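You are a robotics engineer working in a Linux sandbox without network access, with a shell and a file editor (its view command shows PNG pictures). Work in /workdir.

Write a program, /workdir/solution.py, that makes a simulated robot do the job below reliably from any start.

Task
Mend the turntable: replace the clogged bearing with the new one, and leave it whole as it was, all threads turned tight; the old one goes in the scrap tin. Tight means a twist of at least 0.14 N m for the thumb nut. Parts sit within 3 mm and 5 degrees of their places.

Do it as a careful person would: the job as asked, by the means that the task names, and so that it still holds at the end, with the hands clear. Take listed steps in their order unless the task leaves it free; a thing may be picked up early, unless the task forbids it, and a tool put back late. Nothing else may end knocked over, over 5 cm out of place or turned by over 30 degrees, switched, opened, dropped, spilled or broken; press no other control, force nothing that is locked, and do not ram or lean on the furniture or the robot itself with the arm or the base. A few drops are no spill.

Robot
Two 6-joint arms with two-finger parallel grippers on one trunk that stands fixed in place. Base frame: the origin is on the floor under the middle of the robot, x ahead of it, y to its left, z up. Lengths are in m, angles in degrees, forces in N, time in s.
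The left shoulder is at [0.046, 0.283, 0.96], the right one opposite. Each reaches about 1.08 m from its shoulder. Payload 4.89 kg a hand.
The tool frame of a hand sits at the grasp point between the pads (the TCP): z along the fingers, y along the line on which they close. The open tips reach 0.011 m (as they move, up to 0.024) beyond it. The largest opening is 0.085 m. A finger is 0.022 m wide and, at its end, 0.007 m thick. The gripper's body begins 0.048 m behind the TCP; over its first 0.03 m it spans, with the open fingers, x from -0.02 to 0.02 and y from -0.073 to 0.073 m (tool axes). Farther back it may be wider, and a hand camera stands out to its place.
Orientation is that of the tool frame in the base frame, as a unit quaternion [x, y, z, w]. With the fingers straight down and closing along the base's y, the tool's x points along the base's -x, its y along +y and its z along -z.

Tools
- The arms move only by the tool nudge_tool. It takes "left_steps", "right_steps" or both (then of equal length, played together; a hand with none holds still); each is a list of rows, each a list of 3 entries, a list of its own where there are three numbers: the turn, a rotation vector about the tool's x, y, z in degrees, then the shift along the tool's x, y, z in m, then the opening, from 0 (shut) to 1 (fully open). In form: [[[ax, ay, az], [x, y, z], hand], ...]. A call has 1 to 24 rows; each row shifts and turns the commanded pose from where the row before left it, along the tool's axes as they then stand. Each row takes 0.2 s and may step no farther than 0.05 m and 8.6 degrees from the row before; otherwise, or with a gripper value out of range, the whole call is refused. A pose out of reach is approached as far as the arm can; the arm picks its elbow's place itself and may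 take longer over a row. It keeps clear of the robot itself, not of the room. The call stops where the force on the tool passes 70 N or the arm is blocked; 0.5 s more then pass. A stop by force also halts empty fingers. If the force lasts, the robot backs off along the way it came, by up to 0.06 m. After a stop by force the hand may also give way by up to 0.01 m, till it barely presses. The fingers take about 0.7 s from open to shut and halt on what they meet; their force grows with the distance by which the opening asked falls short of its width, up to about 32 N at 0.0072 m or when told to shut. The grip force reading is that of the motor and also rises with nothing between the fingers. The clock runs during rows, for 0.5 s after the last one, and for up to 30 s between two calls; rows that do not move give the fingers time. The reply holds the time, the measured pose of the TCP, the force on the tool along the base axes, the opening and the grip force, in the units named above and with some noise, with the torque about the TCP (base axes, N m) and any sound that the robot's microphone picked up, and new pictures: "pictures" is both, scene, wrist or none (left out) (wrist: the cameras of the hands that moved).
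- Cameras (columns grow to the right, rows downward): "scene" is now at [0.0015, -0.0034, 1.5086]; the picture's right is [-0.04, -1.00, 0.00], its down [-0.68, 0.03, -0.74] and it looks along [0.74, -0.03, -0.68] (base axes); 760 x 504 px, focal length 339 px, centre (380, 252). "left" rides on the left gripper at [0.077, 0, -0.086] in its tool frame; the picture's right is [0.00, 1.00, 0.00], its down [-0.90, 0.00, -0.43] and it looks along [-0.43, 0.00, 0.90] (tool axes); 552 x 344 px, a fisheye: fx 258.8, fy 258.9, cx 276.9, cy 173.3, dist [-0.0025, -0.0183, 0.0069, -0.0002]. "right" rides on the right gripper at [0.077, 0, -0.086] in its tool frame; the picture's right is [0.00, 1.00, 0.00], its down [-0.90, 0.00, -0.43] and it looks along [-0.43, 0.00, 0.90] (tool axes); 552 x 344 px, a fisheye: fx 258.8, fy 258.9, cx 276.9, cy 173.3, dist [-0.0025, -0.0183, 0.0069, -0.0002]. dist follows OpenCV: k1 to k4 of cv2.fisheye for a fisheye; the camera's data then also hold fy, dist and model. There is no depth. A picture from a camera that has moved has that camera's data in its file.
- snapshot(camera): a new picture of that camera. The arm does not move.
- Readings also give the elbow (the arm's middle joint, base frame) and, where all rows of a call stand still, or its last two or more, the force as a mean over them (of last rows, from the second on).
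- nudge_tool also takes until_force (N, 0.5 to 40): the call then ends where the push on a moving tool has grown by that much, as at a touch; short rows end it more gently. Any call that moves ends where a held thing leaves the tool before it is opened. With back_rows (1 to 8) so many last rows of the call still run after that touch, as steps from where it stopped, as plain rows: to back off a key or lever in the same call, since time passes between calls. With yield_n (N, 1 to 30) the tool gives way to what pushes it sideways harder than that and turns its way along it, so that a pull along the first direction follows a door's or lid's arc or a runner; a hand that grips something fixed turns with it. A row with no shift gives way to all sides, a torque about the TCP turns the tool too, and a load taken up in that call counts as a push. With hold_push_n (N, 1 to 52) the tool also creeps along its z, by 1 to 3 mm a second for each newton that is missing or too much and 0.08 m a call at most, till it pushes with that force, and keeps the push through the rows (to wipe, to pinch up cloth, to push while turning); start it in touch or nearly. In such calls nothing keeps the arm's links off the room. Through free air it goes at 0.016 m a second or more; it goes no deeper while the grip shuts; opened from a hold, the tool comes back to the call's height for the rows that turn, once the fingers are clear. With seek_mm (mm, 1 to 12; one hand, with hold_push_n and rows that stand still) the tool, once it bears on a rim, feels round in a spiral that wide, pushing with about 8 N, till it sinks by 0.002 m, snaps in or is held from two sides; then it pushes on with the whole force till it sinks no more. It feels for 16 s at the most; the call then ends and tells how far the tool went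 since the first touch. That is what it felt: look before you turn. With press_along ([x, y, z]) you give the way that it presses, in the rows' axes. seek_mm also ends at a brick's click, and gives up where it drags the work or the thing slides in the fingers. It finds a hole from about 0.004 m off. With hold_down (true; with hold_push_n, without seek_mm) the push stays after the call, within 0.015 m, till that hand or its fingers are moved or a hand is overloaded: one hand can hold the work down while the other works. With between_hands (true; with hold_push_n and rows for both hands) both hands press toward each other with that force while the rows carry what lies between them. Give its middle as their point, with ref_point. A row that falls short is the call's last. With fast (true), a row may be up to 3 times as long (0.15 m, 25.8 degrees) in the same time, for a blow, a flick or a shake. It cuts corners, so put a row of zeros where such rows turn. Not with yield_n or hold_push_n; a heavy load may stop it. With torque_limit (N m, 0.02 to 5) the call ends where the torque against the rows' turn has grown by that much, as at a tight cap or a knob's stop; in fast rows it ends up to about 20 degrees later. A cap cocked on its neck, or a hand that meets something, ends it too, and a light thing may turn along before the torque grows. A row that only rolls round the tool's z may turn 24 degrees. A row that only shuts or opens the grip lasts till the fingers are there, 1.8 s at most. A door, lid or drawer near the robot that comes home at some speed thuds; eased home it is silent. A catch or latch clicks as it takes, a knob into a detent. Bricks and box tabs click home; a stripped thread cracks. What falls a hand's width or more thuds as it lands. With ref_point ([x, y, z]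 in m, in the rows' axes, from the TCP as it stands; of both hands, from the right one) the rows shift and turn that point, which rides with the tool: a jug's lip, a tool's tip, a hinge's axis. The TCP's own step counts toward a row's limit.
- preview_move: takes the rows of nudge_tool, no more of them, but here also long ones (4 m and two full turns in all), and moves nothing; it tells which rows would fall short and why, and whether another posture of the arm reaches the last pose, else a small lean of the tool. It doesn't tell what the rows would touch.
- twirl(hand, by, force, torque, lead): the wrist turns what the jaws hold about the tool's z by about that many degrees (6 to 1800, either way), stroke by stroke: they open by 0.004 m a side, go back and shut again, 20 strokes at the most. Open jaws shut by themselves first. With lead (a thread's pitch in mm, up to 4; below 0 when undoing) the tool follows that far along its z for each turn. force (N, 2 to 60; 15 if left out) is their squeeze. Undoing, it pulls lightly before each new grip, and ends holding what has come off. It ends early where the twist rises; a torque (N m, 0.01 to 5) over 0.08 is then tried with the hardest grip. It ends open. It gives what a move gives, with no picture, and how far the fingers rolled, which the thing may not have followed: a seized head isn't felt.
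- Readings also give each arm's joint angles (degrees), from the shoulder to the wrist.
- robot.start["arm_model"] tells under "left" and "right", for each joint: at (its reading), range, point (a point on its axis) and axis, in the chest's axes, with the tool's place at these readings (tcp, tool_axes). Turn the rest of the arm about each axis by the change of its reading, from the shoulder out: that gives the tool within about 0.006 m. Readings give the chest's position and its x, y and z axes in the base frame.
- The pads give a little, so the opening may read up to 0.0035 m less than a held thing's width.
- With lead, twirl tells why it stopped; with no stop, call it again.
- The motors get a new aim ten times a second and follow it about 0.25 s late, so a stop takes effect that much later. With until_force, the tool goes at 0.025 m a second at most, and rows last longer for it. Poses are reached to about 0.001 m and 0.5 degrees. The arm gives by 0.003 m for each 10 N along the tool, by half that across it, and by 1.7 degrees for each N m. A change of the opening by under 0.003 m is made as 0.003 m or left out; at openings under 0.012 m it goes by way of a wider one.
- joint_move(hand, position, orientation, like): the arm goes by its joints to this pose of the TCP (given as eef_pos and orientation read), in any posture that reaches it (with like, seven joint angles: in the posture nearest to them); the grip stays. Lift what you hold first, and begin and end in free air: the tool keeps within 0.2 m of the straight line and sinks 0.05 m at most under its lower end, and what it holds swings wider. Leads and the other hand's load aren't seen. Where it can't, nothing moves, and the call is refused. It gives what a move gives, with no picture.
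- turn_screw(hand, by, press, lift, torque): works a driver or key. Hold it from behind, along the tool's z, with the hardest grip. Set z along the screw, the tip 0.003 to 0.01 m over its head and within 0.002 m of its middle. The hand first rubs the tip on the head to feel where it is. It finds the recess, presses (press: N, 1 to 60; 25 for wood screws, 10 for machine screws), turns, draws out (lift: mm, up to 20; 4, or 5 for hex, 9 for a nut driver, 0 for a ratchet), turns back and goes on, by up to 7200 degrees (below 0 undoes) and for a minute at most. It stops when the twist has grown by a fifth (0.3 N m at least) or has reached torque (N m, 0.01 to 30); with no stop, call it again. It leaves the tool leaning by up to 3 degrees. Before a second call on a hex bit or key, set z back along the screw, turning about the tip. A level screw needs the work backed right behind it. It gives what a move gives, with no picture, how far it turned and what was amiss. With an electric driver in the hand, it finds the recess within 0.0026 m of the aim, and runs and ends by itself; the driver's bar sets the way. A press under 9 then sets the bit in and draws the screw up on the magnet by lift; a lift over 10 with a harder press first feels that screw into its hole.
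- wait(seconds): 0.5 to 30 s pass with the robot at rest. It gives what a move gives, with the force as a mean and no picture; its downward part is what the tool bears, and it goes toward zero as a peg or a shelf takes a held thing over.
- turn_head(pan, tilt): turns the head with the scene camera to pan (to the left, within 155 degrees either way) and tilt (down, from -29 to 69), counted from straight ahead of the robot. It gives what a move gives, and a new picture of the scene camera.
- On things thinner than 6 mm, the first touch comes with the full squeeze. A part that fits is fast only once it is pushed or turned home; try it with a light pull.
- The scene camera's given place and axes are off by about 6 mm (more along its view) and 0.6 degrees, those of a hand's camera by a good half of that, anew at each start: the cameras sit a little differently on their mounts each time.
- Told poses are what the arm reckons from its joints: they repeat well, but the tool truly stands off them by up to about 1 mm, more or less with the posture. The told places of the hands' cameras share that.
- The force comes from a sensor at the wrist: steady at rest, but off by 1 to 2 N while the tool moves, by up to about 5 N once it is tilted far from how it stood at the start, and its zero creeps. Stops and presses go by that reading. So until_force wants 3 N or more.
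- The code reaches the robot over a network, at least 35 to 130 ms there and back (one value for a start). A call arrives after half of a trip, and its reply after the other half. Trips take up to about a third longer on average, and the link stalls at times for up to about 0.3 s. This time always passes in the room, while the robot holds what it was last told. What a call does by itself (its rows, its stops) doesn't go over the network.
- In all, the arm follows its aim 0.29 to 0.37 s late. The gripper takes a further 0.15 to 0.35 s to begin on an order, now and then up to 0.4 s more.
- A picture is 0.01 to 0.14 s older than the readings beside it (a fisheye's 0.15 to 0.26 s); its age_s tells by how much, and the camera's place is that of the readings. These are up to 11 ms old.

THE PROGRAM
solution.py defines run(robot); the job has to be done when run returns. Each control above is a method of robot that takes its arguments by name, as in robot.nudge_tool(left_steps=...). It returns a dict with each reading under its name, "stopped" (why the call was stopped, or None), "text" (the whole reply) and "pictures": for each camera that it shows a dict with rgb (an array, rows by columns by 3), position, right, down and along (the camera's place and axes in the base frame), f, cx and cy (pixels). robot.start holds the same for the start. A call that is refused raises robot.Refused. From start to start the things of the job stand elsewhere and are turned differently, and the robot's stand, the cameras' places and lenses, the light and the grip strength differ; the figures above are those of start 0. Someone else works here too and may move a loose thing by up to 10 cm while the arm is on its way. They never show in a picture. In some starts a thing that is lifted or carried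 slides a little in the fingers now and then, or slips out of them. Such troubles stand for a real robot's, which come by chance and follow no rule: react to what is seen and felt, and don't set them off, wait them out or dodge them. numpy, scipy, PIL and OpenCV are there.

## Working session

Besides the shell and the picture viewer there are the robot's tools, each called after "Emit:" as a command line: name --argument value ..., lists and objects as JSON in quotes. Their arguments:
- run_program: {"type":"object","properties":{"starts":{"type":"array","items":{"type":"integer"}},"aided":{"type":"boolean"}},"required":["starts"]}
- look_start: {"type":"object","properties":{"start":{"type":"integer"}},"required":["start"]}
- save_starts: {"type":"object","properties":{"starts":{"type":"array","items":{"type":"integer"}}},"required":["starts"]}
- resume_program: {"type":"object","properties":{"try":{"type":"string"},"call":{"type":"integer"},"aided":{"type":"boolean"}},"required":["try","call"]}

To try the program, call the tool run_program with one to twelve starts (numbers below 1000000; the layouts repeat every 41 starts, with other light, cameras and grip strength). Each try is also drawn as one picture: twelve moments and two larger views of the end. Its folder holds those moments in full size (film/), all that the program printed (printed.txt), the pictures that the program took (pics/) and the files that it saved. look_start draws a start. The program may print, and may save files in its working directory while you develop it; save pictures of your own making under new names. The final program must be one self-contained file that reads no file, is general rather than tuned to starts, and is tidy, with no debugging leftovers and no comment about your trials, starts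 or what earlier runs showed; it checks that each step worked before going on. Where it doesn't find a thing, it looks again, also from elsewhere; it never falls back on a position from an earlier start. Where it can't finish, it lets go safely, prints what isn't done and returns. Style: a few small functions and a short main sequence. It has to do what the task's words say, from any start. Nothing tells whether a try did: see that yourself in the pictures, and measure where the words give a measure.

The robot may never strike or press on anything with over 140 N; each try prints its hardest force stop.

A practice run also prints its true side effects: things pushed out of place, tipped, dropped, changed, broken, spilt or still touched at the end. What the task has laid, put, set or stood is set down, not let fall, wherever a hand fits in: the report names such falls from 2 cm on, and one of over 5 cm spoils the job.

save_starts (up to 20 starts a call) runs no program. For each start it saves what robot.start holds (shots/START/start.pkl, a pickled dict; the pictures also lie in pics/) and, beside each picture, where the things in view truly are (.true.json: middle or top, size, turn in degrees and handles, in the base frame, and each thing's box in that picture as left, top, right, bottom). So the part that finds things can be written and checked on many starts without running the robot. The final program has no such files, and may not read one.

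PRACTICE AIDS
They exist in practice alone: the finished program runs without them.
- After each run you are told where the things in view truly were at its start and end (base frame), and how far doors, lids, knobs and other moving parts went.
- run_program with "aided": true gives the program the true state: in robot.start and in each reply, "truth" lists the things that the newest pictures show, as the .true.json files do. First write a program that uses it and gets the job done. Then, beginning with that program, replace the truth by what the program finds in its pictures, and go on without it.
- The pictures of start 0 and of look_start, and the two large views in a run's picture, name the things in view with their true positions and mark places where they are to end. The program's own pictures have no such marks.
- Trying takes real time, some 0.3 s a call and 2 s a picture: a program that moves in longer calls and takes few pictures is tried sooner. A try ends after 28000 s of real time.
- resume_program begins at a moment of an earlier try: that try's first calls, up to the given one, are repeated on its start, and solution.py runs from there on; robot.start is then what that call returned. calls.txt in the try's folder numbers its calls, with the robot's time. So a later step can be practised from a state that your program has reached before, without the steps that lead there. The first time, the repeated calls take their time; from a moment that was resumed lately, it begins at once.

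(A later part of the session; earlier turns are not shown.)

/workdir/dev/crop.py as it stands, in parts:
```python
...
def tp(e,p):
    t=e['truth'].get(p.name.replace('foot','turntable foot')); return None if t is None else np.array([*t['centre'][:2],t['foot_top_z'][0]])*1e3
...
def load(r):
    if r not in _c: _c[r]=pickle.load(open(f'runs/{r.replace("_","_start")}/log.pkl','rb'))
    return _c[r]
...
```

```bash
cd /workdir; cat dev/final.py
```

```text
"""Mend the turntable: take it apart, scrap the clogged bearing, build it up with the new one.

Lengths are in mm and angles in degrees, in the robot's base frame. The place of a part is
the middle of its underside.
"""
from collections import namedtuple
from itertools import islice

import cv2
import numpy as np
from numpy.linalg import norm
from scipy import ndimage
from scipy.optimize import least_squares
from scipy.signal import fftconvolve
from scipy.spatial.transform import Rotation

# Every part is round. profile: the (radius, height) corners of its outside, from the bottom up.
# face, bore: the rims of its widest upper face and of its hole. seat: its height on the spindle.
# width: what the fingers take. tips: the height of the fingertips in that grip.
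Part = namedtuple('Part', 'name profile face bore seat width tips')
FOOT = Part('foot', ((66, 0), (66, 10), (30, 22), (30, 30), (6, 30), (6, 92), (4, 94), (4, 104)),
            (66, 10), (6, 30), 0, 0, 0)
OLD = Part('clogged bearing', ((21, 0), (21, 12)), (20.7, 12), (7, 12), 30, 42, 5.7)
NEW = OLD._replace(name='new bearing', profile=((20.9, 8.5), (20.9, 12)))  # mirror-like below that
COVER = Part('dust cover', ((26, 0), (26, 12.6)), (25.7, 13), (7, 13), 32, 52, 5)
PLATE = Part('ringed plate', ((70, 0), (70, 7.5), (20, 8), (20, 30)), (70, 8), (7, 30), 45, 40, 11)
CHUCK = Part('cork chuck', ((35, 0), (35, 4), (28, 16), (28, 37.5), (26.5, 39)), (28, 38), (7, 39), 53, 56, 18)
NUT = Part('thumb nut', ((15.4, 0.5), (15.4, 14.2)), (15.5, 14.4), (4, 14.4), 93.6, 32, 3)
PLATE_RINGS = (41.4, 50.5, 60.5)
STUD_TOP, THREAD_PITCH = 104, 1.25
TIN_RADIUS, TIN_FLOOR, TIN_RIM = 72, 4, 24
TIGHT = 0.22        # N m: a good margin over the 0.14 asked for
WORK_HEIGHT = 750   # about; measured on the turntable
REACH = 895         # from the shoulder, with the fingers straight down
OPEN = 85
STROKE = 300
TRIES = 6
MM = 0.001
UP = np.array([0, 0, 1.0])
STILL = (np.zeros(3), np.zeros(3))
NARROW, WIDE = (3, 2, 2), (10, 6, 3, 2, 2)  # how far from an outline its edges are sought, in pixels


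class Trouble(Exception):
    """A step did not work out."""


def apart(a, b):
    """Distance as seen from above."""
    return norm((a - b)[..., :2], axis=-1)


def radius(part):
    return part.profile[0][0]


def tip_reach(opening):
    """How far the fingertips stand beyond the TCP."""
    return np.interp(opening, [9, 31, 42, 59, 85], [23.9, 23.1, 21.8, 18.8, 10.6])


# Seeing

class View:
    """A hand camera's picture. fix corrects the camera's told place by a shift and a turn."""

    def __init__(self, picture, fix, tcp, turn, opening):
        self.picture, self.tcp, self.turn, self.opening = picture, tcp, turn.as_matrix(), opening
        self.image = cv2.GaussianBlur(picture['rgb'].astype(np.float32), (0, 0), 0.7)
        self.correct(fix)

    def correct(self, fix):
        axes = np.column_stack([self.picture[k] for k in ('right', 'down', 'along')])
        self.eye = np.divide(self.picture['position'], MM) + axes @ fix[:3]
        self.axes = axes @ Rotation.from_rotvec(fix[3:], degrees=True).as_matrix()

    def pixels(self, points):
        lens, local = self.picture, (points - self.eye) @ self.axes
        aside = norm(local[..., :2], axis=-1) + 1e-9
        angle = np.arctan2(aside, local[..., 2])
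        bent = angle * np.polyval([*lens['dist'][::-1], 1], angle ** 2) / aside
        return local[..., :2] * bent[..., None] * [lens['f'], lens['fy']] + [lens['cx'], lens['cy']]

    def sample(self, pixels):
        return cv2.remap(self.image, pixels.astype(np.float32), None, cv2.INTER_LINEAR,
                         borderMode=cv2.BORDER_REPLICATE)

    def shows(self, points):
        """Which points lie in the picture and not behind the camera's own hand."""
        half = np.array(self.image.shape[1::-1]) / 2
        off = self.pixels(points) - half
        clear = (np.abs(off) < half - 4).all(-1) & (norm(off, axis=-1) < 0.96 * half[0])
        eye, ends = (self.eye - self.tcp) @ self.turn, (points - self.tcp) @ self.turn
        for x in (12, 0, -12):
            share = (eye[0] - x) / np.maximum(eye[0] - ends[..., 0], 1e-6)
            _, y, z = np.moveaxis(eye + share[..., None] * (ends - eye), -1, 0)
            out = np.abs(y) - self.opening / 2
            finger = (-1.5 < out) & (out < 25 - z) & (z < tip_reach(self.opening) + 2)
            clear &= ~((share < 1.05) & (finger | (z < -42)))
        return clear

    def plan(self, middle, half, step):
        """A square of the level plane through middle: its points, their colours, which are seen."""
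        line = np.arange(-half, half + step, step)
        points = middle + np.stack(np.meshgrid(line, line, [0], indexing='ij'), -1)[:, :, 0]
        return points, self.sample(self.pixels(points)), self.shows(points)


def circle(size, height, count=48):
    angle = np.linspace(0, 2 * np.pi, count, endpoint=False)
    return np.column_stack([size * np.cos(angle), size * np.sin(angle), np.full(count, height)])


def outline(part, eye):
    """Points on the part's outline as seen from eye, and which of them are on a drawn ring."""
    corners = np.array([(0, part.profile[0][1]), *part.profile, (0, part.profile[-1][1])], float)
    rims = [circle(*part.bore, 32)]
    for before, corner, after in zip(corners, corners[1:], corners[2:]):
        normals = np.array([corner - before, after - corner])[:, ::-1] * [1, -1]
        if np.linalg.det(normals) > 0 and corner[0] > 10:
            rim = circle(*corner, int(np.clip(3.5 * corner[0], 48, 160)))
            sight = np.column_stack([rim[:, :2] @ eye[:2] / corner[0], np.full(len(rim), eye[2])]) - corner
            rims.append(rim[(sight @ normals.T).prod(1) < 0])
    rings = [circle(size, part.face[1], 100) for size in PLATE_RINGS if part is PLATE]
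    points = np.vstack(rims + rings)
    return points, np.arange(len(points)) >= sum(map(len, rims))


def hidden(points, eye, solids):
    """Which points lie behind one of the solids, given as {part: place}."""
    rays = points[:, None] + (eye - points)[:, None] * np.geomspace(0.005, 0.7, 48)[:, None]
    behind = np.zeros(len(points), bool)
    for part, place in solids.items():
        sizes, heights = np.transpose(part.profile)
        size = np.interp(rays[..., 2] - place[2], heights + 1e-6 * np.arange(len(heights)), sizes, 0, 0)
        behind |= (apart(rays, place) < size - 0.2).any(1)
    return behind


def edges(view, points, axis, ring, span):
    """The best edge within span pixels across an outline at each point: pixel, normal, weight."""
    pixels = view.pixels(points)
    along = view.pixels(points + 1e-3 * np.cross(UP, points - axis)) - pixels
    normal = along[:, ::-1] * [1, -1] / norm(along, axis=1, keepdims=True)
    steps = np.arange(-span - 1.5, span + 1.6, 0.5)
    seen = view.sample(pixels[:, None] + normal[:, None] * steps[:, None])
    rise = norm(seen[:, 4:] - seen[:, :-4], axis=2)
    dip = 2 * np.maximum((seen[:, 4:] + seen[:, :-4] - 2 * seen[:, 2:-2]).mean(2), 0)
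    strength, steps = np.where(ring[:, None], dip, rise), steps[3:-3]
    left, middle, right = strength[:, :-2], strength[:, 1:-1], strength[:, 2:]
    peaks = middle * (middle >= np.maximum(left, right))
    best = np.arange(len(points)), (np.tanh(peaks / 40) * np.exp(-0.5 * (steps / span) ** 2)).argmax(1)
    bend = np.minimum(left - 2 * middle + right, -1e-6)[best]
    offset = steps[best[1]] + 0.25 * np.clip((left - right)[best] / bend, -1, 1)
    return pixels + normal * offset[:, None], normal, np.clip((peaks[best] - 5) / 25, 0, 1)


def fit(views, parts, place, others={}, slack=0, fix=(), spans=NARROW):
    """Lay the outlines of the parts, stacked as on the spindle, on the edges in the views.

    The height may be off by about slack. Given a fix, the camera's place is fitted too.
    Returns the first part's place, the share of the outlines that has an edge, and the fix.
    """
    state = start = np.r_[place, fix]
    spread, change = np.array([50, 50, slack, 4, 4, 8, 0.6, 0.6, 0.6])[:len(start)], np.zeros(len(start))

    def misses(state):
        for view in views if len(fix) else ():
            view.correct(state[3:])
        return np.concatenate([((view.pixels(state[:3] + points) - pixels) * normal).sum(1)
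                               for view, points, pixels, normal, _ in found])

    for span in spans:
        found, whole = [], 0
        stack = {part: state[:3] + UP * (part.seat - parts[0].seat) for part in parts}
        for view in views:
            for part, base in stack.items():
                points, ring = outline(part, view.eye - base)
                points, whole = points + base, whole + len(points)
                keep = view.shows(points) & ~hidden(points, view.eye, {**others, **stack}) & ~(ring & (span > 4))
                if keep.any():
                    found.append((view, points[keep] - state[:3], *edges(view, points[keep], base, ring[keep], span)))
        weight = np.concatenate([entry[-1] for entry in found] + [[]])
        if len(weight) < 20:
            return place, 0, fix
        change = least_squares(lambda x: np.r_[misses(start + spread * x) * weight, x], change,
                               loss='cauchy', f_scale=span / 5).x
        state = start + spread * change
    backed = (np.abs(misses(state)) < 1) @ np.minimum(2 * weight, 1)
    return state[:3], backed / max(len(weight), 0.45 * whole), state[3:]


def round_spots(view, part, middle, half):
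    """Places within half of middle where the picture shows a rim like the part's, best first."""
    (size, height), step = part.face, 0.75 if half < 60 else 1.5
    points, image, shown = view.plan(middle + UP * height, half + size + 6, step)
    down, across = np.gradient(cv2.GaussianBlur(image, (0, 0), 0.8), axis=(0, 1))
    slope = down + 1j * across
    direction = (slope ** 2).sum(2) / ((np.abs(slope) ** 2).sum(2) + 60) * shown
    line = np.arange(-int(size / step) - 3, int(size / step) + 4) * step
    spoke = line[:, None] + 1j * line
    ring = sum(np.exp(-0.5 * ((np.abs(spoke) - rim) / step) ** 2) for rim in (size, part.bore[0]))
    votes = fftconvolve(direction, ring * np.exp(-2j * np.angle(spoke)) / ring.sum(), 'same').real
    peaks = (votes == ndimage.maximum_filter(votes, 7)) & (votes > 0.12) & (apart(points, middle) < half)
    return points[peaks][np.argsort(-votes[peaks])] - UP * height


def is_brown(view, bearing):
    """Tells the clogged bearing from the bright new one."""
    ring = bearing + circle(15, OLD.face[1])
    red, green, blue = np.median(view.sample(view.pixels(ring)[None])[0], axis=0)
    return green + blue < 1.59 * red


def see_board(view, foot):
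    """Points of the board that the turntable stands on, and how far each is from its edge."""
    step = 4
    points, image, shown = view.plan(foot, 400, step)
    warmth = 1 - image[..., 2] / image[..., 0].clip(1)
    slope = norm(np.gradient(image, axis=(0, 1)), axis=(0, 3)) / image.mean(2).clip(1)
    near = shown & (np.abs(apart(points, foot) - 125) < 15)
    wood = shown & (slope < 0.12) & ((warmth > 0.3 * np.median(warmth[near])) | (image[..., 1] > 250))
    patches = ndimage.label(ndimage.binary_opening(wood, iterations=2))[0]
    board = patches == np.bincount(patches[near], weights=patches[near] > 0).argmax()
    board = cv2.fillConvexPoly(np.zeros(board.shape, np.uint8), cv2.convexHull(cv2.findNonZero(board * np.uint8(1))), 1)
    return points[board > 0], step * ndimage.distance_transform_edt(np.pad(board, 1))[1:-1, 1:-1][board > 0]


def see_tin(view, middle, half):
    """The middle of the red tin's floor, or None."""
    step = 2
    points, image, shown = view.plan(middle + UP * TIN_RIM / 2, half, step)
    red = shown & (image[..., 0] > 1.5 * image[..., 1:].max(2)) & (image[..., 0] > 50)
    patches, count = ndimage.label(red)
    for label in 1 + np.argsort(-np.bincount(patches.ravel())[1:])[:3]:
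        centre, sides, _ = cv2.minAreaRect(points[patches == label][:, :2].astype(np.float32))
        if 75 < min(sides) < 125 and 95 < max(sides) < 145:
            return np.array([*centre, middle[2] + TIN_FLOOR])
    return None


# Moving

class Arm:
    """One arm, its camera's fix, and the part that it holds."""

    def __init__(self, robot, side):
        start = robot.start
        self.robot, self.side, self.fix = robot, side, np.zeros(6)
        base = np.dot(start['arm_model'][side]['point'][0], start['chest axes'])
        self.shoulder = (start['chest position'] + base) / MM
        self.opening, self.held, self.hold, self.seen = OPEN, None, None, None
        self.read(start)

    def read(self, reply):
        self.tcp = np.divide(reply[f'{self.side}_eef_pos'], MM)
        self.turn = Rotation.from_quat(reply[f'{self.side}_orientation'])
        self.width = reply[f'{self.side}_gripper_width'] / MM
        self.twist = reply[f'{self.side}_torque'][2]

    @property
    def load(self):
        """The place of the held part."""
        return self.tcp + self.turn.apply(self.hold)

    def distance(self, point):
        return apart(point, self.shoulder)

    def facing(self, point, yaw=0, lean=0):
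        """Fingers down and the camera toward the shoulder, then turned and leaned forward."""
        x, y, _ = point - self.shoulder
        return Rotation.from_euler('ZY', [np.degrees(np.arctan2(y, x)) + yaw, 180 - lean], degrees=True)

    def short_of(self, point, gap=0):
        """The point, drawn toward the shoulder till it is in reach, and then by gap more."""
        back = (self.shoulder - point) * [1, 1, 0] / self.distance(point)
        return point + back * (gap + max(0, self.distance(point) - REACH))

    def play(self, rows, **stops):
        """Run rows of (turn, shift). Tells whether one of the stops asked for ended them."""
        for first in range(0, len(rows), 24):
            steps = [[np.multiply(turn, 1.0).tolist(), np.multiply(shift, MM).tolist(), self.opening / OPEN]
                     for turn, shift in rows[first:first + 24]]
            reply = self.robot.nudge_tool(**{f'{self.side}_steps': steps}, **stops)
            self.read(reply)
            stopped = reply['stopped']
            if self.held and (self.width < self.held.width - 8 or 'left the tool' in str(stopped)):
                part, self.held = self.held, None
                raise Trouble(f'the {part.name} slipped out of the fingers')
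            if stopped and not stops:
                raise Trouble(f'the {self.side} arm was stopped')
            if stopped:
                return True
        return False

    def move(self, target, turn=None, step=35, **stops):
        """Go straight to a pose, by at most step in a row."""
        shift = target - self.tcp
        swing = np.zeros(3) if turn is None else (self.turn.inv() * turn).as_rotvec(degrees=True)
        count = int(max(norm(shift) / step, norm(swing) / 8)) + 1
        turns = [self.turn * Rotation.from_rotvec(swing * row / count, degrees=True) for row in range(count)]
< truncated lines 303-469 >
...fit([view], [part], guess, others, slack, spans=WIDE[1:] if slack else NARROW) for guess in guesses]
        for place, score, _ in sorted(fits, key=lambda each: -each[1]):
            if score > 0.55 and apart(place, middle) < half and abs(place[2] - middle[2]) <= 2 * slack and possible(place):
                if part not in (OLD, NEW) or is_brown(view, place) == (part is OLD):
                    return place
        return None

    def scan(self, view, part):
        """The part's place on the spindle, the board, the table or another part, or None."""
        base = self.foot + UP * self.underlay(part)
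        areas = [(self.seat(part), 4, 0), (base, 450, 0), (base, 450, 8)]
        areas += [(place + UP * each.face[1], radius(each), 8) for each, place in self.places.items()]
        return next((place for area in areas if (place := self.spot(view, part, *area)) is not None), None)

    def locate(self, part):
        """The part's place. If it isn't known, it is looked for from one viewpoint after another."""
        if part not in self.places:
            for view in self.overviews(self.main):
                place = self.scan(view, part)
                if place is not None:
                    self.places[part] = place
                    break
            else:
                raise Trouble(f'the {part.name} was not found')
        return self.places[part]

    def inspect(self):
        """Look at the turntable from above, and note where it stands."""
        arm = self.main
        self.travel(arm, self.foot, arm.facing(self.foot))
        view = arm.look()
        stack = [part for part in (PLATE, CHUCK) if self.on_spindle(part)] or [FOOT]
        base, expected = stack[0], self.seat(stack[0])
        fits = [fit([view], stack, guess) for guess in (expected, *round_spots(view, base, expected, 120)[:2])]
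        place, score, _ = max(fits, key=lambda each: each[1])
        if score > 0.5 and (base is FOOT or apart(place, expected) > 2.5):  # the plate has play on the spindle
            self.shift_turntable(place - expected)
        return view

    def is_seated(self, part):
        view = self.inspect()
        return self.spot(view, part, self.seat(part), 3) is not None

    def lies_about(self, part):
        """Whether the part is seen lying on the board, which is then noted."""
        place = self.spot(next(self.overviews(self.main)), part, self.foot, 450)
        if place is not None:
            self.places[part] = place
        return place is not None

    def free_spot(self, part, arms):
        """A place on the board with room for the part and the fingers, in reach of the arms."""
        away = apart(self.board, self.foot)
        lacks = [130 - away, radius(part) + 8 - self.margins]
        lacks += [arm.distance(self.board) - REACH + 15 for arm in arms]
        lacks += [size + radius(part) + 35 - apart(self.board, place) for place, size in self.footprints(part)]
        cost = away + 0.6 * arms[0].distance(self.board) + 30 * np.maximum(lacks, 0).sum(0)
        return self.board[cost.argmin()] + UP * self.underlay(part)

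    def free_turn(self, arm, part, place):
        """The hand's turn that leaves the fingers and the camera room round a part."""
        if self.on_spindle(part):
            return arm.facing(place)
        if arm.distance(place) > REACH:
            return arm.facing(place, lean=min(35, (arm.distance(place) - REACH + 15) / 3.4))
        things = [thing for thing in self.footprints(part) if apart(thing[0], place) > 30]
        side = part.width / 2 + 20

        def room(yaw):
            points = place + arm.facing(place, yaw).apply([[0, side, 0], [0, -side, 0], [77, 0, 0]])
            gaps = [apart(points[:2], where).min() - size for where, size in things]
            return min(25, *gaps, apart(points[2], self.foot) - 50) - abs(yaw) / 30

        return arm.facing(place, max(range(-120, 121, 15), key=room))

    # Handling parts

    def reach_round(self, arm, part):
        """Bring the open fingers round a part, looking again on the way. Tells whether it is there."""
        place = self.places[part]
        turn = self.free_turn(arm, part, place)
        fingers = turn.apply(UP)
        offset = UP * (part.tips + 11 * norm(fingers[:2])) - fingers * tip_reach(part.width)
        self.travel(arm, place + offset, turn)
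        arm.spread(part.width + 22)
        for height, leeway in ((55, 25), (0, 5)):
            target = place + offset + UP * height
            arm.move(target, turn, step=5, until_force=8)
            view = arm.look()
            seen = (self.spot(view, part, place, leeway, slack) for slack in (0, 8))
            place = next((each for each in seen if each is not None), None)
            if place is None or arm.tcp[2] > target[2] + 4:
                return False
            self.places[part] = place
        arm.settle(place + offset)
        return True

    def pick(self, arm, part):
        """Grip a part, free it, and lift it over the turntable's height."""
        if not self.reach_round(arm, part):
            del self.places[part]
            raise Trouble(f'the {part.name} is no longer in its place')
        if part is NUT and self.on_spindle(NUT):
            self.unscrew(arm)
        else:
            arm.grip(part, self.places[part])
        del self.places[part]
        arm.seen = arm.seen_hold()
        arm.move(arm.tcp + UP * 6, step=0.3)  # slowly, so that a greasy part under it stays behind
        self.rise(arm)

    def carry(self, arm, place):
        """Bring the held part over a place."""
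        (x, y, _), (u, v, _) = place - arm.shoulder, arm.load - arm.shoulder
        turn = Rotation.from_rotvec(UP * (np.arctan2(y, x) - np.arctan2(v, u))) * arm.turn
        self.travel(arm, place - turn.apply(arm.hold), turn)

    def lower(self, arm, place, force, step=4):
        """Lower the held part toward a place. Returns how high above it the part came to rest."""
        for _ in range(4):
            before = arm.tcp[2]
            if not arm.move(place - arm.turn.apply(arm.hold) - UP * 16, step=step, until_force=force):
                raise Trouble(f'the {arm.held.name} met nothing to rest on')
            if arm.load[2] - place[2] < 1.5 or before - arm.tcp[2] < 1:
                break
        return arm.load[2] - place[2]

    def release(self, arm, place):
        part = arm.held
        arm.spread(part.width + 16)
        self.places[part] = place
        self.rise(arm)

    def put_down(self, arm, place):
        self.carry(arm, place)
        arm.move(place - arm.turn.apply(arm.hold) + UP * 35, step=20)
        if self.lower(arm, place, force=4, step=3) > (24 if arm.held is PLATE else 10):
            raise Trouble(f'something is in the way of the {arm.held.name}')
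        self.release(arm, place)

    def park(self, part, user=None):
        """Set a part down on the board, in reach of the arm that needs it next."""
        place = self.locate(part)
        arm = self.main if self.on_spindle(part) or self.main.distance(place) < REACH else self.nearest(place)
        self.pick(arm, part)
        self.put_down(arm, self.free_spot(part, [user or self.main, arm]))

    def fetch(self, arm, part):
        """Pick a part up with this arm's fingers straight down, by way of a better place if need be."""
        if arm.distance(self.locate(part)) > REACH and not (arm is self.main and self.on_spindle(part)):
            self.park(part, arm)
        self.pick(arm, part)

    def mount(self, part):
        """Put a part on the spindle, and see that it sits."""
        arm = self.main
        if part is NUT or norm(self.locate(part) - self.seat(part)) > 3:
            self.fetch(arm, part)
            self.carry(arm, self.foot)
            if part is NUT:
                self.screw_on(arm)
            else:
                arm.centre_load(self.foot)
                if not -5 < self.lower(arm, self.seat(part), force=5) < 8:
                    raise Trouble(f'the {part.name} did not go down the spindle')
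            self.release(arm, self.seat(part))
            self.wind(arm, 0)
        if not self.is_seated(part):
            del self.places[part]
            raise Trouble(f'the {part.name} is not on its seat')

    def scrap(self, part):
        """Lay a part in the tin, and see that it lies there."""
        if self.tin is None:
            self.tin = next((tin for view in self.overviews(self.arms[1])
                             if (tin := see_tin(view, self.foot, 500)) is not None), None)
        if self.tin is None:
            raise Trouble('the scrap tin was not found')
        arm = self.nearest(self.tin)
        self.fetch(arm, part)
        self.carry(arm, self.tin)
        self.tin = see_tin(arm.look(), self.tin - UP * TIN_FLOOR, 180)
        if self.tin is None:
            raise Trouble('the scrap tin is no longer in its place')
        self.put_down(arm, self.tin)
        arm.spread(OPEN)
        view = arm.look()
        self.tin, place = see_tin(view, self.tin - UP * TIN_FLOOR, 180), self.spot(view, part, self.tin, 30)
        if self.tin is None or place is None or apart(place, self.tin) > 35:
            raise Trouble(f'the {part.name} is not in the tin')

    # The thumb nut

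    def wind(self, arm, angle):
        """Roll the hand to this angle from its usual turn."""
        now = (arm.facing(arm.tcp).inv() * arm.turn).as_rotvec(degrees=True)[2]
        if abs(angle - now) > 5:
            arm.roll(angle - now)

    def regrip(self, arm, angle):
        """Let go of the nut on its thread, roll the hand to angle, and take the nut again."""
        place, offset = np.r_[self.foot[:2], self.places[NUT][2]], UP * (NUT.tips + tip_reach(NUT.width))
        arm.spread(NUT.width + 11)
        self.wind(arm, angle)
        arm.move(place + offset)
        arm.settle(place + offset)
        arm.grip(NUT, place)

    def turn_nut(self, arm, angle, **stops):
        before = arm.tcp[2]
        stopped = arm.roll(angle, THREAD_PITCH * angle / 360, **stops)
        self.places[NUT] = self.places[NUT] + UP * (arm.tcp[2] - before if stopped else -THREAD_PITCH * angle / 360)
        return stopped

    def is_caught(self, arm):
        """Pull lightly on the nut, to feel whether its thread holds."""
        start = arm.tcp
        caught = arm.move(start + UP * 5, step=1, until_force=4)
        if caught:
            arm.move(start)
        return caught

    def unscrew(self, arm):
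        for _ in range(14):
            self.regrip(arm, STROKE / 2)
            self.turn_nut(arm, -STROKE)
            if self.places[NUT][2] > self.seat(NUT)[2] + 5 and not self.is_caught(arm):
                self.rise(arm)
                self.wind(arm, 0)
                return
        raise Trouble('the thumb nut does not come off')

    def screw_on(self, arm):
        """Feel for the stud with the held nut, start the thread and run the nut down tight."""
        self.wind(arm, -STROKE / 2)
        mouth = self.foot + UP * (STUD_TOP - 3)
        for offset in [np.zeros(3), *circle(1.1, 0, 6), *circle(2.1, 0, 10)]:
            arm.centre_load(mouth + offset)
            if self.lower(arm, mouth + offset, force=3, step=2) < 1.5:
                break
            arm.move(arm.tcp + UP * 5)
        else:
            raise Trouble('the thumb nut does not find the stud')
        self.places[NUT] = arm.load
        arm.move(arm.tcp - UP)
        if self.turn_nut(arm, STROKE, torque_limit=0.2) or not self.is_caught(arm):
            raise Trouble('the thumb nut did not take the thread')
        for _ in range(10):
            self.regrip(arm, -STROKE / 2)
            if self.turn_nut(arm, STROKE, torque_limit=0.2):
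                break
        if self.places[NUT][2] > self.seat(NUT)[2] + 2.5:
            raise Trouble('the thumb nut jams on the thread')
        self.tighten(arm)

    def tighten(self, arm):
        self.regrip(arm, -STROKE / 4)
        slack = arm.twist
        for _ in range(75):
            arm.roll(2, torque_limit=0.3)
            if arm.twist - slack >= TIGHT:
                return
        raise Trouble('the thumb nut does not come tight')

    # The whole repair

    def make_safe(self):
        """Set down what the busy hand holds, open it and lift it."""
        arm = self.busy
        if arm.held is NUT and self.on_spindle(NUT) and self.is_caught(arm):
            arm.spread(NUT.width + 16)
        elif arm.held:
            self.places.pop(arm.held, None)
            self.put_down(arm, self.free_spot(arm.held, [self.main, arm]))
        elif arm.opening < 1:
            arm.spread(max(arm.width + 16, 50))
        self.rise(arm)
        self.wind(arm, 0)

    def attempt(self, step, *arguments):
        """Do a step, and try again where it does not work out."""
        for number in range(TRIES):
            try:
                if number:
                    self.make_safe()
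                    if self.board is not None:
                        self.inspect()
                return step(*arguments)
            except Trouble as trouble:
                reason = trouble
                print(f'Trouble: {reason}.')
        raise reason

    def take_apart(self):
        for part in (NUT, CHUCK, PLATE):
            self.attempt(self.park, part)
        if self.is_seated(COVER):
            self.attempt(self.park, COVER)
        else:
            del self.places[COVER]
            self.cover_clings = not self.lies_about(COVER)
            self.places[PLATE] = self.places[PLATE] + UP * self.underlay(PLATE)
        if not self.is_seated(OLD):
            del self.places[OLD]
            if not self.lies_about(OLD):  # it came off inside the cover, which is lifted off it now
                lid = PLATE if self.cover_clings else COVER
                self.places[OLD] = np.r_[self.places[lid][:2], self.foot[2]]
                self.attempt(self.park, lid)

    def build_up(self):
        self.inspect()
        self.attempt(self.mount, NEW)
        if self.cover_clings:
            self.attempt(self.mount, PLATE)
            if self.lies_about(COVER):
                self.cover_clings = False
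                self.attempt(self.park, PLATE)
        for part in (CHUCK, NUT) if self.cover_clings else (COVER, PLATE, CHUCK, NUT):
            self.attempt(self.mount, part)


def run(robot):
    job = Job(robot)
    stages = [('finding the turntable', lambda: job.attempt(job.survey)),
              ('taking the turntable apart', job.take_apart),
              ('scrapping the clogged bearing', lambda: job.attempt(job.scrap, OLD)),
              ('building the turntable up with the new bearing', job.build_up)]
    try:
        while stages:
            stages[0][1]()
            del stages[0]
        print('The turntable is mended.')
    except (Trouble, robot.Refused) as trouble:
        print(f'Given up: {trouble}. Not done: {", ".join(name for name, _ in stages)}.')
    job.make_safe()
    job.rest(job.busy)
```

```bash
cd /workdir; cat dev/hook.py; echo ------; cat dev/t6.py; echo ------; cat dev/crop.py; ls runs | tail -30
```

```text
# ---- DEV HOOK
import sys as _sys, pickle as _pk, traceback as _tb
np.set_printoptions(suppress=True, precision=1, linewidth=200)
_S = dict(log=[], depth=0, t=0, truth={}, tag='')
def _true(part):
    t = _S['truth'].get(getattr(part, 'name', '').replace('foot', 'turntable foot'))
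    return None if t is None else np.array([*t['centre'][:2], t['foot_top_z'][0]]) * 1e3
def _out(*a): print('%6.1f' % _S['t'], ' ' * _S['depth'], *a, file=_S['f'])
class _Robot:
    def __init__(s, r): s.r = r; s.start = r.start; s.Refused = r.Refused
    def nudge_tool(s, **k):
        r = s.r.nudge_tool(**k); _S['t'] = r['clock']; _S['last'] = r
        extra = [l for l in r['text'].split('\n') if 'heard' in l]
        side = 'left' if 'left_steps' in k else 'right'
        if (r['stopped'] and 'by as much' not in r['stopped']) or extra: _out('STOP', str(r['stopped'])[11:75], extra, np.array(r[side + '_eef_pos']) * 1e3, 'F', r[side + '_ft_force'], 'T', r[side + '_torque'], 'w', r[side + '_gripper_width'])
        return r
    def snapshot(s, **k):
        r = s.r.snapshot(**k); _S['truth'] = {t['name']: t for t in r.get('truth', [])}; return r
def _fmt(a): return a.name if isinstance(a, Part) else a.side if isinstance(a, Arm) else 'view' if isinstance(a, View) else a
def _wrap(cls, name, after=None):
    f = getattr(cls, name)
    def g(self, *a, **k):
        if after is None: _out(name, *map(_fmt, a)); _S['tag'] = name + ' ' + ' '.join(x.name for x in a if isinstance(x, Part))
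        _S['depth'] += 1
        try: r = f(self, *a, **k)
        except Trouble as e:
            if not getattr(e, 'told', 0): _out('TROUBLE', e); e.told = 1
            raise
        finally: _S['depth'] -= 1
        if after: after(self, r, *a, **k)
        return r
    setattr(cls, name, g)
def _err(p, part):
    t = _true(part); return ('truth ?',) if t is None else ('true', t, _S['truth'].get(part.name, {}).get('tilt')) if p is None else ('err', p - t, _S['truth'].get(part.name, {}).get('tilt'))
def _look(a, v):
    _S['log'].append(dict(tag=_S['tag'], side=a.side, pic=v.picture, p=a.tcp / 1e3, q=a.turn.as_quat(), w=a.width / 1e3, truth=_S['truth'], fix=a.fix, t=_S['t'], places={k.name: x for k, x in _S['job'].places.items()}))
for _n in ('survey', 'lies_about', 'park', 'pick', 'mount', 'scrap', 'put_down', 'make_safe', 'screw_on', 'unscrew', 'tighten', 'inspect'): _wrap(Job, _n)
_wrap(Arm, 'look', _look)
_wrap(Job, 'spot', lambda j, r, v, part, m, h, *a, **k: _out('spot', len(_S['log']) - 1, part.name, h, r, *_err(r, part)))
_wrap(Job, 'calibrate', lambda j, r, a: _out('cal', a.side, a.fix, j.foot, *_err(j.foot, FOOT)))
_wrap(Job, 'inspect', lambda j, r: _out('foot', j.foot, *_err(j.foot, FOOT)))
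_wrap(Job, 'lower', lambda j, r, a, p, *x, **k: _out('lowered %.1f' % r, 'off', (a.load - p)[:2]))
_wrap(Job, 'tighten', lambda j, r, a: _out('twist', a.twist))
_wrap(Arm, 'seen_hold', lambda a, r: _out('hold', len(_S['log']) - 1, a.hold, 'seen', r, *_err(a.load, a.held)))
_wrap(Arm, 'grip', lambda a, r, part, p: part is NUT and _S['tag'].startswith(('unscrew', 'screw')) or _out('grip', a.hold, 'w', a.width))
_init = Job.__init__
def _init2(s, r): _init(s, r); _S['job'] = s
Job.__init__ = _init2
_run = run
def run(robot):
    _S['f'] = open('out.txt', 'w', buffering=1)
    try: _run(_Robot(robot))
    except Exception: print(_tb.format_exc()[-700:])
    finally:
        _out('END'); _pk.dump(_S['log'], open('log.pkl', 'wb'))
------
# offline test of scan / seat checks / inspect on logged pictures
import sys,re,time; sys.path.insert(0,'dev'); from bench import *
def fulljob(r,e):
    L=load(r); j=F.Job.__new__(F.Job); j.places={NAME[k]:v for k,v in e['places'].items()}; j.cover_clings=False
    j.arms=[]
    for y in (420,-420):
        a=F.Arm.__new__(F.Arm); a.shoulder=np.array([60,y,960.]); j.arms.append(a)
    j.board,j.margins=F.see_board(mk(L[0]),j.foot); return j
for r in sys.argv[1:]:
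    L=load(r); out=[]
    for i,e in enumerate(L):
        if e['tag'].startswith('inspect'):
            j=fulljob(r,e); v=mk(e); res=[]
            st=[p for p in (F.PLATE,F.CHUCK) if j.on_spindle(p)] or [F.FOOT]
            res.append(round(F.fit([v],st,j.seat(st[0]))[1],2))
            on=[p for p in (F.OLD,F.NEW,F.COVER,F.PLATE,F.CHUCK,F.NUT) if tp(e,p) is not None and F.apart(tp(e,p),j.foot)<4]
            j.places={k:x for k,x in j.places.items() if not j.on_spindle(k) or k in on or k is F.FOOT}
            seen=[p for p in (F.OLD,F.NEW,F.COVER,F.PLATE,F.CHUCK,F.NUT) if j.spot(v,p,j.seat(p),3) is not None]
            out.append(f"{res[0]}{[p.name.split()[0][:3] for p in seen]}"+('' if set(seen)<=set(on) and (not on or on[-1] in seen) else 'BAD'+str([p.name for p in on])))
        elif e['p'][2]>1.0 and i>1:
            j=fulljob(r,e); v=mk(e); j.cover_clings='dust cover' not in e['places']; t0=time.time()
            for p in (F.OLD,F.NEW,F.COVER,F.PLATE,F.CHUCK,F.NUT):
                keep=dict(j.places); j.places.pop(p,None); q=j.scan(v,p); j.places=keep; t=tp(e,p)
                if (q is None)!=(t is None) or (q is not None and np.linalg.norm(q-t)>6): out.append(f'\n   scan {i} {p.name} {q} {t}')
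            if len(out)>14: break
    print(r,' '.join(out).replace("'",""))
------
import sys,pickle,cv2,numpy as np; sys.path.insert(0,'dev'); import final as F
from scipy.spatial.transform import Rotation
def mk(e): return F.View(e['pic'],e['fix'],e['p']*1e3,Rotation.from_quat(e['q']),e['w']*1e3)
PARTS={k:getattr(F,k) for k in('OLD','NEW','COVER','PLATE','CHUCK','NUT','FOOT')}
def tp(e,p):
    t=e['truth'].get(p.name.replace('foot','turntable foot')); return None if t is None else np.array([*t['centre'][:2],t['foot_top_z'][0]])*1e3
_c={}
def load(r):
    if r not in _c: _c[r]=pickle.load(open(f'runs/{r.replace("_","_start")}/log.pkl','rb'))
    return _c[r]
if __name__=='__main__':
    ims=[]
    for a in sys.argv[1:]:
        r,i,n=a.split(':'); e=load(r)[int(i)]; v=mk(e); p=PARTS[n]; c=tp(e,p)
        c=e['places'][p.name] if c is None else c
        u=v.pixels(c+[0,0,p.face[1]]); h=int(1.8*F.radius(p)*259/np.linalg.norm(v.eye-c))
        im=cv2.getRectSubPix(e['pic']['rgb'],(2*h,2*h),tuple(map(float,u)))[::-1,::-1,::-1]
        im=cv2.resize(im,(300,300),interpolation=cv2.INTER_CUBIC); cv2.putText(im,a,(3,14),0,0.5,(255,0,255),1); ims.append(im)
    k=min(5,len(ims))
    while len(ims)%k: ims.append(ims[0]*0)
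    cv2.imwrite('/tmp/a.png',np.vstack([np.hstack(ims[i:i+k]) for i in range(0,len(ims),k)]))
010_start9
011_start10
011_start11
011_start12
012_start13
012_start14
012_start15
012_start16
012_start17
012_start18
012_start19
012_start43
012_start47
012_start50
013_start13
013_start17
013_start18
013_start43
014_start0
014_start1
014_start10
014_start11
014_start12
014_start14
014_start15
014_start16
014_start3
014_start4
014_start5
014_start7
```

```bash
cd /workdir; sed -n 295,480p dev/final.py; cat dev/bench.py
```

```text
    def move(self, target, turn=None, step=35, **stops):
        """Go straight to a pose, by at most step in a row."""
        shift = target - self.tcp
        swing = np.zeros(3) if turn is None else (self.turn.inv() * turn).as_rotvec(degrees=True)
        count = int(max(norm(shift) / step, norm(swing) / 8)) + 1
        turns = [self.turn * Rotation.from_rotvec(swing * row / count, degrees=True) for row in range(count)]
        rows = [(swing / count, each.inv().apply(shift / count)) for each in turns]
        return self.play(rows + ([] if stops else [STILL]), **stops)

    def settle(self, target):
        """Go to the point over target at this height, taking out what friction leaves."""
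        for _ in range(3):
            if apart(target, self.tcp) > 0.3:
                self.move(np.r_[target[:2], self.tcp[2]])

    def roll(self, angle, sink=0, **stops):
        """Turn about the fingers' axis, clockwise as seen from above, going down by sink."""
        count = int(abs(angle) / 23.5) + 1
        return self.play([(UP * angle / count, UP * sink / count)] * count, **stops)

    def spread(self, opening):
        self.held, self.opening = None, min(opening, OPEN)
        self.play([STILL])

    def grip(self, part, place):
        self.spread(0)
        if abs(self.width - part.width) > 4:
            raise Trouble(f'the fingers did not close on the {part.name}')
        self.held, self.hold = part, self.turn.inv().apply(place - self.tcp) * [1, 0, 1]

    def look(self):
        self.play([STILL])
        picture = self.robot.snapshot(camera=self.side)['pictures'][self.side]
        return View(picture, self.fix, self.tcp, self.turn, self.width)

    def seen_hold(self):
        """Where the camera sees the held part, along the tool's axes."""
        place, score, _ = fit([self.look()], [self.held], self.load, slack=8, spans=WIDE)
        if score < 0.45:
            raise Trouble(f'the {self.held.name} sits askew in the fingers')
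        return self.turn.inv().apply(place - self.tcp)

    def centre_load(self, point):
        """Bring the held part exactly over a point, allowing for a slide in the fingers."""
        slide = (self.seen_hold() - self.seen) * [1, 0, 1]
        if norm(slide) > 1.2:
            self.hold, self.seen = self.hold + slide, self.seen + slide
        self.settle(self.tcp + point - self.load)


# The job

class Job:
    """What is known of the workplace, and the steps of the repair."""

    def __init__(self, robot):
        self.arms = [Arm(robot, 'left'), Arm(robot, 'right')]
        self.places = {}
        self.main = self.busy = self.arms[0]
        self.board = self.margins = self.tin = None
        self.cover_clings = False

    @property
    def foot(self):
        return self.places[FOOT]

    def seat(self, part):
        return self.foot + UP * part.seat

    def on_spindle(self, part):
        return part in self.places and apart(self.places[part], self.foot) < 5

    def underlay(self, part):
        """The height of what clings under the part."""
        return COVER.face[1] if part is PLATE and self.cover_clings else 0

    def nearest(self, point):
        return min(self.arms, key=lambda arm: arm.distance(point))

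    def footprints(self, but):
        """(place, radius) of all that is in a part's way."""
        things = [(place, radius(part)) for part, place in self.places.items() if part is not but]
        return things + ([] if self.tin is None else [(self.tin, TIN_RADIUS)])

    # Getting about

    def rise(self, arm):
        """Go up till the fingers and what they hold pass over the turntable."""
        level = self.foot[2] if FOOT in self.places else WORK_HEIGHT
        hang = arm.tcp[2] - arm.load[2] + COVER.face[1] * (arm.held is PLATE) if arm.held else 24
        short = level + STUD_TOP + 12 + hang - arm.tcp[2]
        if short > 1:
            arm.move(arm.tcp + UP * short, step=15)

    def rest(self, arm):
        self.rise(arm)
        point = arm.shoulder + [520, 0, 80]
        arm.move(point, arm.facing(point))

    def travel(self, arm, target, turn):
        """Go over everything to the point above target, with the other arm out of the way."""
        if arm is not self.busy:
            self.rest(self.busy)
            self.busy = arm
        self.rise(arm)
        arm.move(np.r_[target[:2], max(target[2], min(arm.tcp[2], WORK_HEIGHT + 175))], turn)

    def overviews(self, first):
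        """Pictures of the work top from one place after another."""
        for arm in sorted(self.arms, key=lambda arm: arm is not first):
            for ahead, inward in ((690, 0.65), (640, 0.1), (640, 0.9)):
                point = np.array([arm.shoulder[0] + ahead, arm.shoulder[1] * (1 - inward), WORK_HEIGHT + 270])
                self.travel(arm, point, arm.facing(point, lean=8))
                arm.spread(OPEN)
                yield arm.look()

    # Finding things

    def survey(self):
        """Find the turntable, tune both hand cameras on it, and find the board and the new bearing."""
        for arm in self.arms:
            self.rest(arm)
        top = [PLATE, CHUCK, NUT]
        for view in self.overviews(self.arms[0]):
            spots = round_spots(view, PLATE, view.tcp * [1, 1, 0] + UP * (WORK_HEIGHT + PLATE.seat), 350)
            fits = [fit([view], top, spot, slack=10, spans=WIDE) for spot in spots[:3]]
            place, score, _ = max(fits, key=lambda each: each[1], default=(None, 0, None))
            if score > 0.45:
                break
        else:
            raise Trouble('the turntable was not found')
        self.places = {part: place + UP * (part.seat - PLATE.seat) for part in (FOOT, OLD, COVER, *top)}
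        surveyor = self.busy
        self.main = min(self.arms, key=lambda arm: max(arm.distance(place), REACH))
        for arm in sorted(self.arms, key=lambda arm: arm is self.main):
            self.calibrate(arm)
        view.correct(surveyor.fix)
        self.board, self.margins = see_board(view, self.foot)
        self.tin = see_tin(view, self.foot, 400)
        self.locate(NEW)

    def calibrate(self, arm):
        """Find how the arm's camera truly sits, from pictures of the turntable from all sides."""
        over, views = arm.short_of(self.foot), []
        for gap, height, lean in ((30, 145, 30), (20, 200, 0), (0, 150, 0)):
            self.travel(arm, arm.short_of(self.foot, gap) + UP * height, arm.facing(over, lean=lean))
            arm.move(arm.short_of(self.foot, gap) + UP * height)
            views.append(arm.look())
        for angle in (-150, 75, 150, 75):
            arm.roll(angle)
            views.append(arm.look())
        arm.roll(-150)
        place, score, arm.fix = fit(views, [PLATE, CHUCK, NUT], self.seat(PLATE), slack=20, fix=arm.fix, spans=(16, *WIDE))
        if score < 0.5:
            raise Trouble(f'the {arm.side} camera does not make out the turntable')
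        self.shift_turntable(place - self.seat(PLATE))

    def shift_turntable(self, shift):
        self.places.update({part: place + shift for part, place in self.places.items() if self.on_spindle(part)})

    def spot(self, view, part, middle, half, slack=0):
        """The part's place in a picture, within half of middle and about on its level, or None."""
        others = {each: place for each, place in self.places.items() if each is not part}

        def possible(place):
            if apart(place, self.foot) < 5:
                return True
            if apart(self.board, place).min() > 6 and self.nearest(place).distance(place) > REACH:
                return False
            return not hidden(place[None] + UP * part.bore[1], view.eye, others)[0]

        guesses = [middle, *islice(filter(possible, round_spots(view, part, middle, half)), 8)]
        fits = [fit([view], [part], guess, others, slack, spans=WIDE[1:] if slack else NARROW) for guess in guesses]
        for place, score, _ in sorted(fits, key=lambda each: -each[1]):
            if score > 0.55 and apart(place, middle) < half and abs(place[2] - middle[2]) <= 2 * slack and possible(place):
                if part not in (OLD, NEW) or is_brown(view, place) == (part is OLD):
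                    return place
        return None

    def scan(self, view, part):
        """The part's place on the spindle, the board, the table or another part, or None."""
        base = self.foot + UP * self.underlay(part)
        areas = [(self.seat(part), 4, 0), (base, 450, 0), (base, 450, 8)]
        areas += [(place + UP * each.face[1], radius(each), 8) for each, place in self.places.items()]
        return next((place for area in areas if (place := self.spot(view, part, *area)) is not None), None)
import sys,re; sys.path.insert(0,'dev'); from crop import *
np.set_printoptions(suppress=True, precision=2, linewidth=200)
NAME={p.name:p for p in PARTS.values()}
def cases(runs):
    for r in runs:
        L=load(r); off={}
        for l in open(f'runs/{r.replace("_","_start")}/out.txt'):
            m=re.search(r'cal (\w+) .* err \[(.*)\]',l)
            if m: off[m[1]]=np.array(m[2].split(),float)
            m=re.search(r'(spot|hold) (\d+) (\w+ \w+)? ?(\d+)?',l)
            if not m: continue
            e=L[int(m[2])]
            if m[1]=='spot': yield r,int(m[2]),e,NAME[m[3]],int(m[4]),off[e['side']]
def job(e):
    j=F.Job.__new__(F.Job); j.places={NAME[k]:v for k,v in e['places'].items()}; j.is_open=lambda p,part: True; return j
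if __name__=='__main__':
    rng=np.random.default_rng(0); R={}
    for a in sys.argv[1:]:
        if '=' in a: exec('F.'+a)
    for r,i,e,p,half,off in cases([a for a in sys.argv[1:] if '=' not in a]):
        t=tp(e,p)
        if t is None or half>60 or np.hypot(*(t[:2]-e['p'][:2]*1e3))>25: continue
        t=t+off; t[2]=750+off[2]+min([0,4,13,p.seat],key=lambda z:abs(750+off[2]+z-t[2])); v=mk(e); j=job(e); others={k:x for k,x in j.places.items() if k is not p}
        g=F.round_spots(v,p,t+np.r_[rng.uniform(-4,4,2),0],15)[:4]
        fits=[F.fit([v],[p],x,others) for x in g]; q,sc,_=max(fits,key=lambda f:f[1])
        wrong=max([f[1] for f in fits if F.apart(f[0],q)>1.5]+[0])
        d=(Rotation.from_quat(e['q']).inv().apply(q-t))
        k=(p.name,'spindle' if t[2]>775 else 'board','near' if np.linalg.norm(v.eye-t)<150 else 'far')
        R.setdefault(k,[]).append((*d[:2],sc,wrong))
        if F.apart(q,t)>1.5 or sc<0.62 or (p in(F.OLD,F.NEW) and F.is_brown(v,q)!=(p is F.OLD)): print('  BAD',r,i,p.name,q-t,round(sc,2))
    for k,a in sorted(R.items()):
        a=np.array(a); print(*k,len(a),'mean',a[:,:2].mean(0),'sd',a[:,:2].std(0),'score min/med',a[:,2].min().round(2),np.median(a[:,2]).round(2),'wrong',a[:,3].max().round(2))
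```

```bash
cd /workdir; cat dev/logm.py; python3 dev/logm.py 014_16 2 1 25 45 46 47; python3 - <<'E'
import sys; sys.path.insert(0,'dev')
from crop import *
L=load('014_16')
for i in (25,45,46,47): print(i,L[i]['tag'],L[i]['side'],{k:np.round(v) for k,v in L[i]['places'].items()}, tp(L[i],F.PLATE), tp(L[i],F.COVER))
E
```

```text
import sys,pickle,cv2,numpy as np
# logm.py run cols scale idx...
L=pickle.load(open(sys.argv[1]+'/log.pkl','rb'))
if len(sys.argv)==2:
    print([(i,e['tag']) for i,e in enumerate(L)]); sys.exit()
cols,sc=int(sys.argv[2]),float(sys.argv[3]); ims=[]
for i in map(int,sys.argv[4:]):
    im=L[i]['pic']['rgb'][::-1,::-1,::-1]
    if im.shape[0]==344: im=im[:,76:-76]
    im=cv2.resize(im,None,fx=sc,fy=sc,interpolation=cv2.INTER_CUBIC)
    cv2.putText(im,f"{i} {L[i]['tag']}",(5,18),0,0.6,(0,255,255),2); ims.append(im)
while len(ims)%cols: ims.append(np.zeros_like(ims[0]))
cv2.imwrite('/tmp/a.png',np.vstack([np.hstack(ims[i:i+cols]) for i in range(0,len(ims),cols)]))
25 scrap clogged bearing right {'foot': array([815.,  98., 750.]), 'clogged bearing': array([815.,  98., 780.]), 'new bearing': array([881., 365., 750.]), 'thumb nut': array([695., 151., 750.]), 'cork chuck': array([675.,  67., 750.]), 'ringed plate': array([751., 259., 763.])} [751. 260. 763.] None
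45 search ringed plate left {'foot': array([815.,  98., 750.]), 'thumb nut': array([695., 151., 750.]), 'cork chuck': array([675.,  67., 750.]), 'clogged bearing': array([ 839., -142.,  754.]), 'new bearing': array([815.,  98., 780.])} [751. 259. 763.] None
46 search ringed plate left {'foot': array([815.,  98., 750.]), 'thumb nut': array([695., 151., 750.]), 'cork chuck': array([675.,  67., 750.]), 'clogged bearing': array([ 839., -142.,  754.]), 'new bearing': array([815.,  98., 780.])} [751. 259. 763.] None
47 search ringed plate left {'foot': array([815.,  98., 750.]), 'thumb nut': array([695., 151., 750.]), 'cork chuck': array([675.,  67., 750.]), 'clogged bearing': array([ 839., -142.,  754.]), 'new bearing': array([815.,  98., 780.])} [751. 259. 763.] NoneTraceback (most recent call last):
  File "/workdir/dev/logm.py", line 3, in <module>
    L=pickle.load(open(sys.argv[1]+'/log.pkl','rb'))
                  ~~~~^^^^^^^^^^^^^^^^^^^^^^^^^^^^^
FileNotFoundError: [Errno 2] No such file or directory: '014_16/log.pkl'
```

```bash
cd /workdir; python3 dev/logm.py runs/014_start16 2 1.5 25 45 46 47
```

```text
(no output)
```

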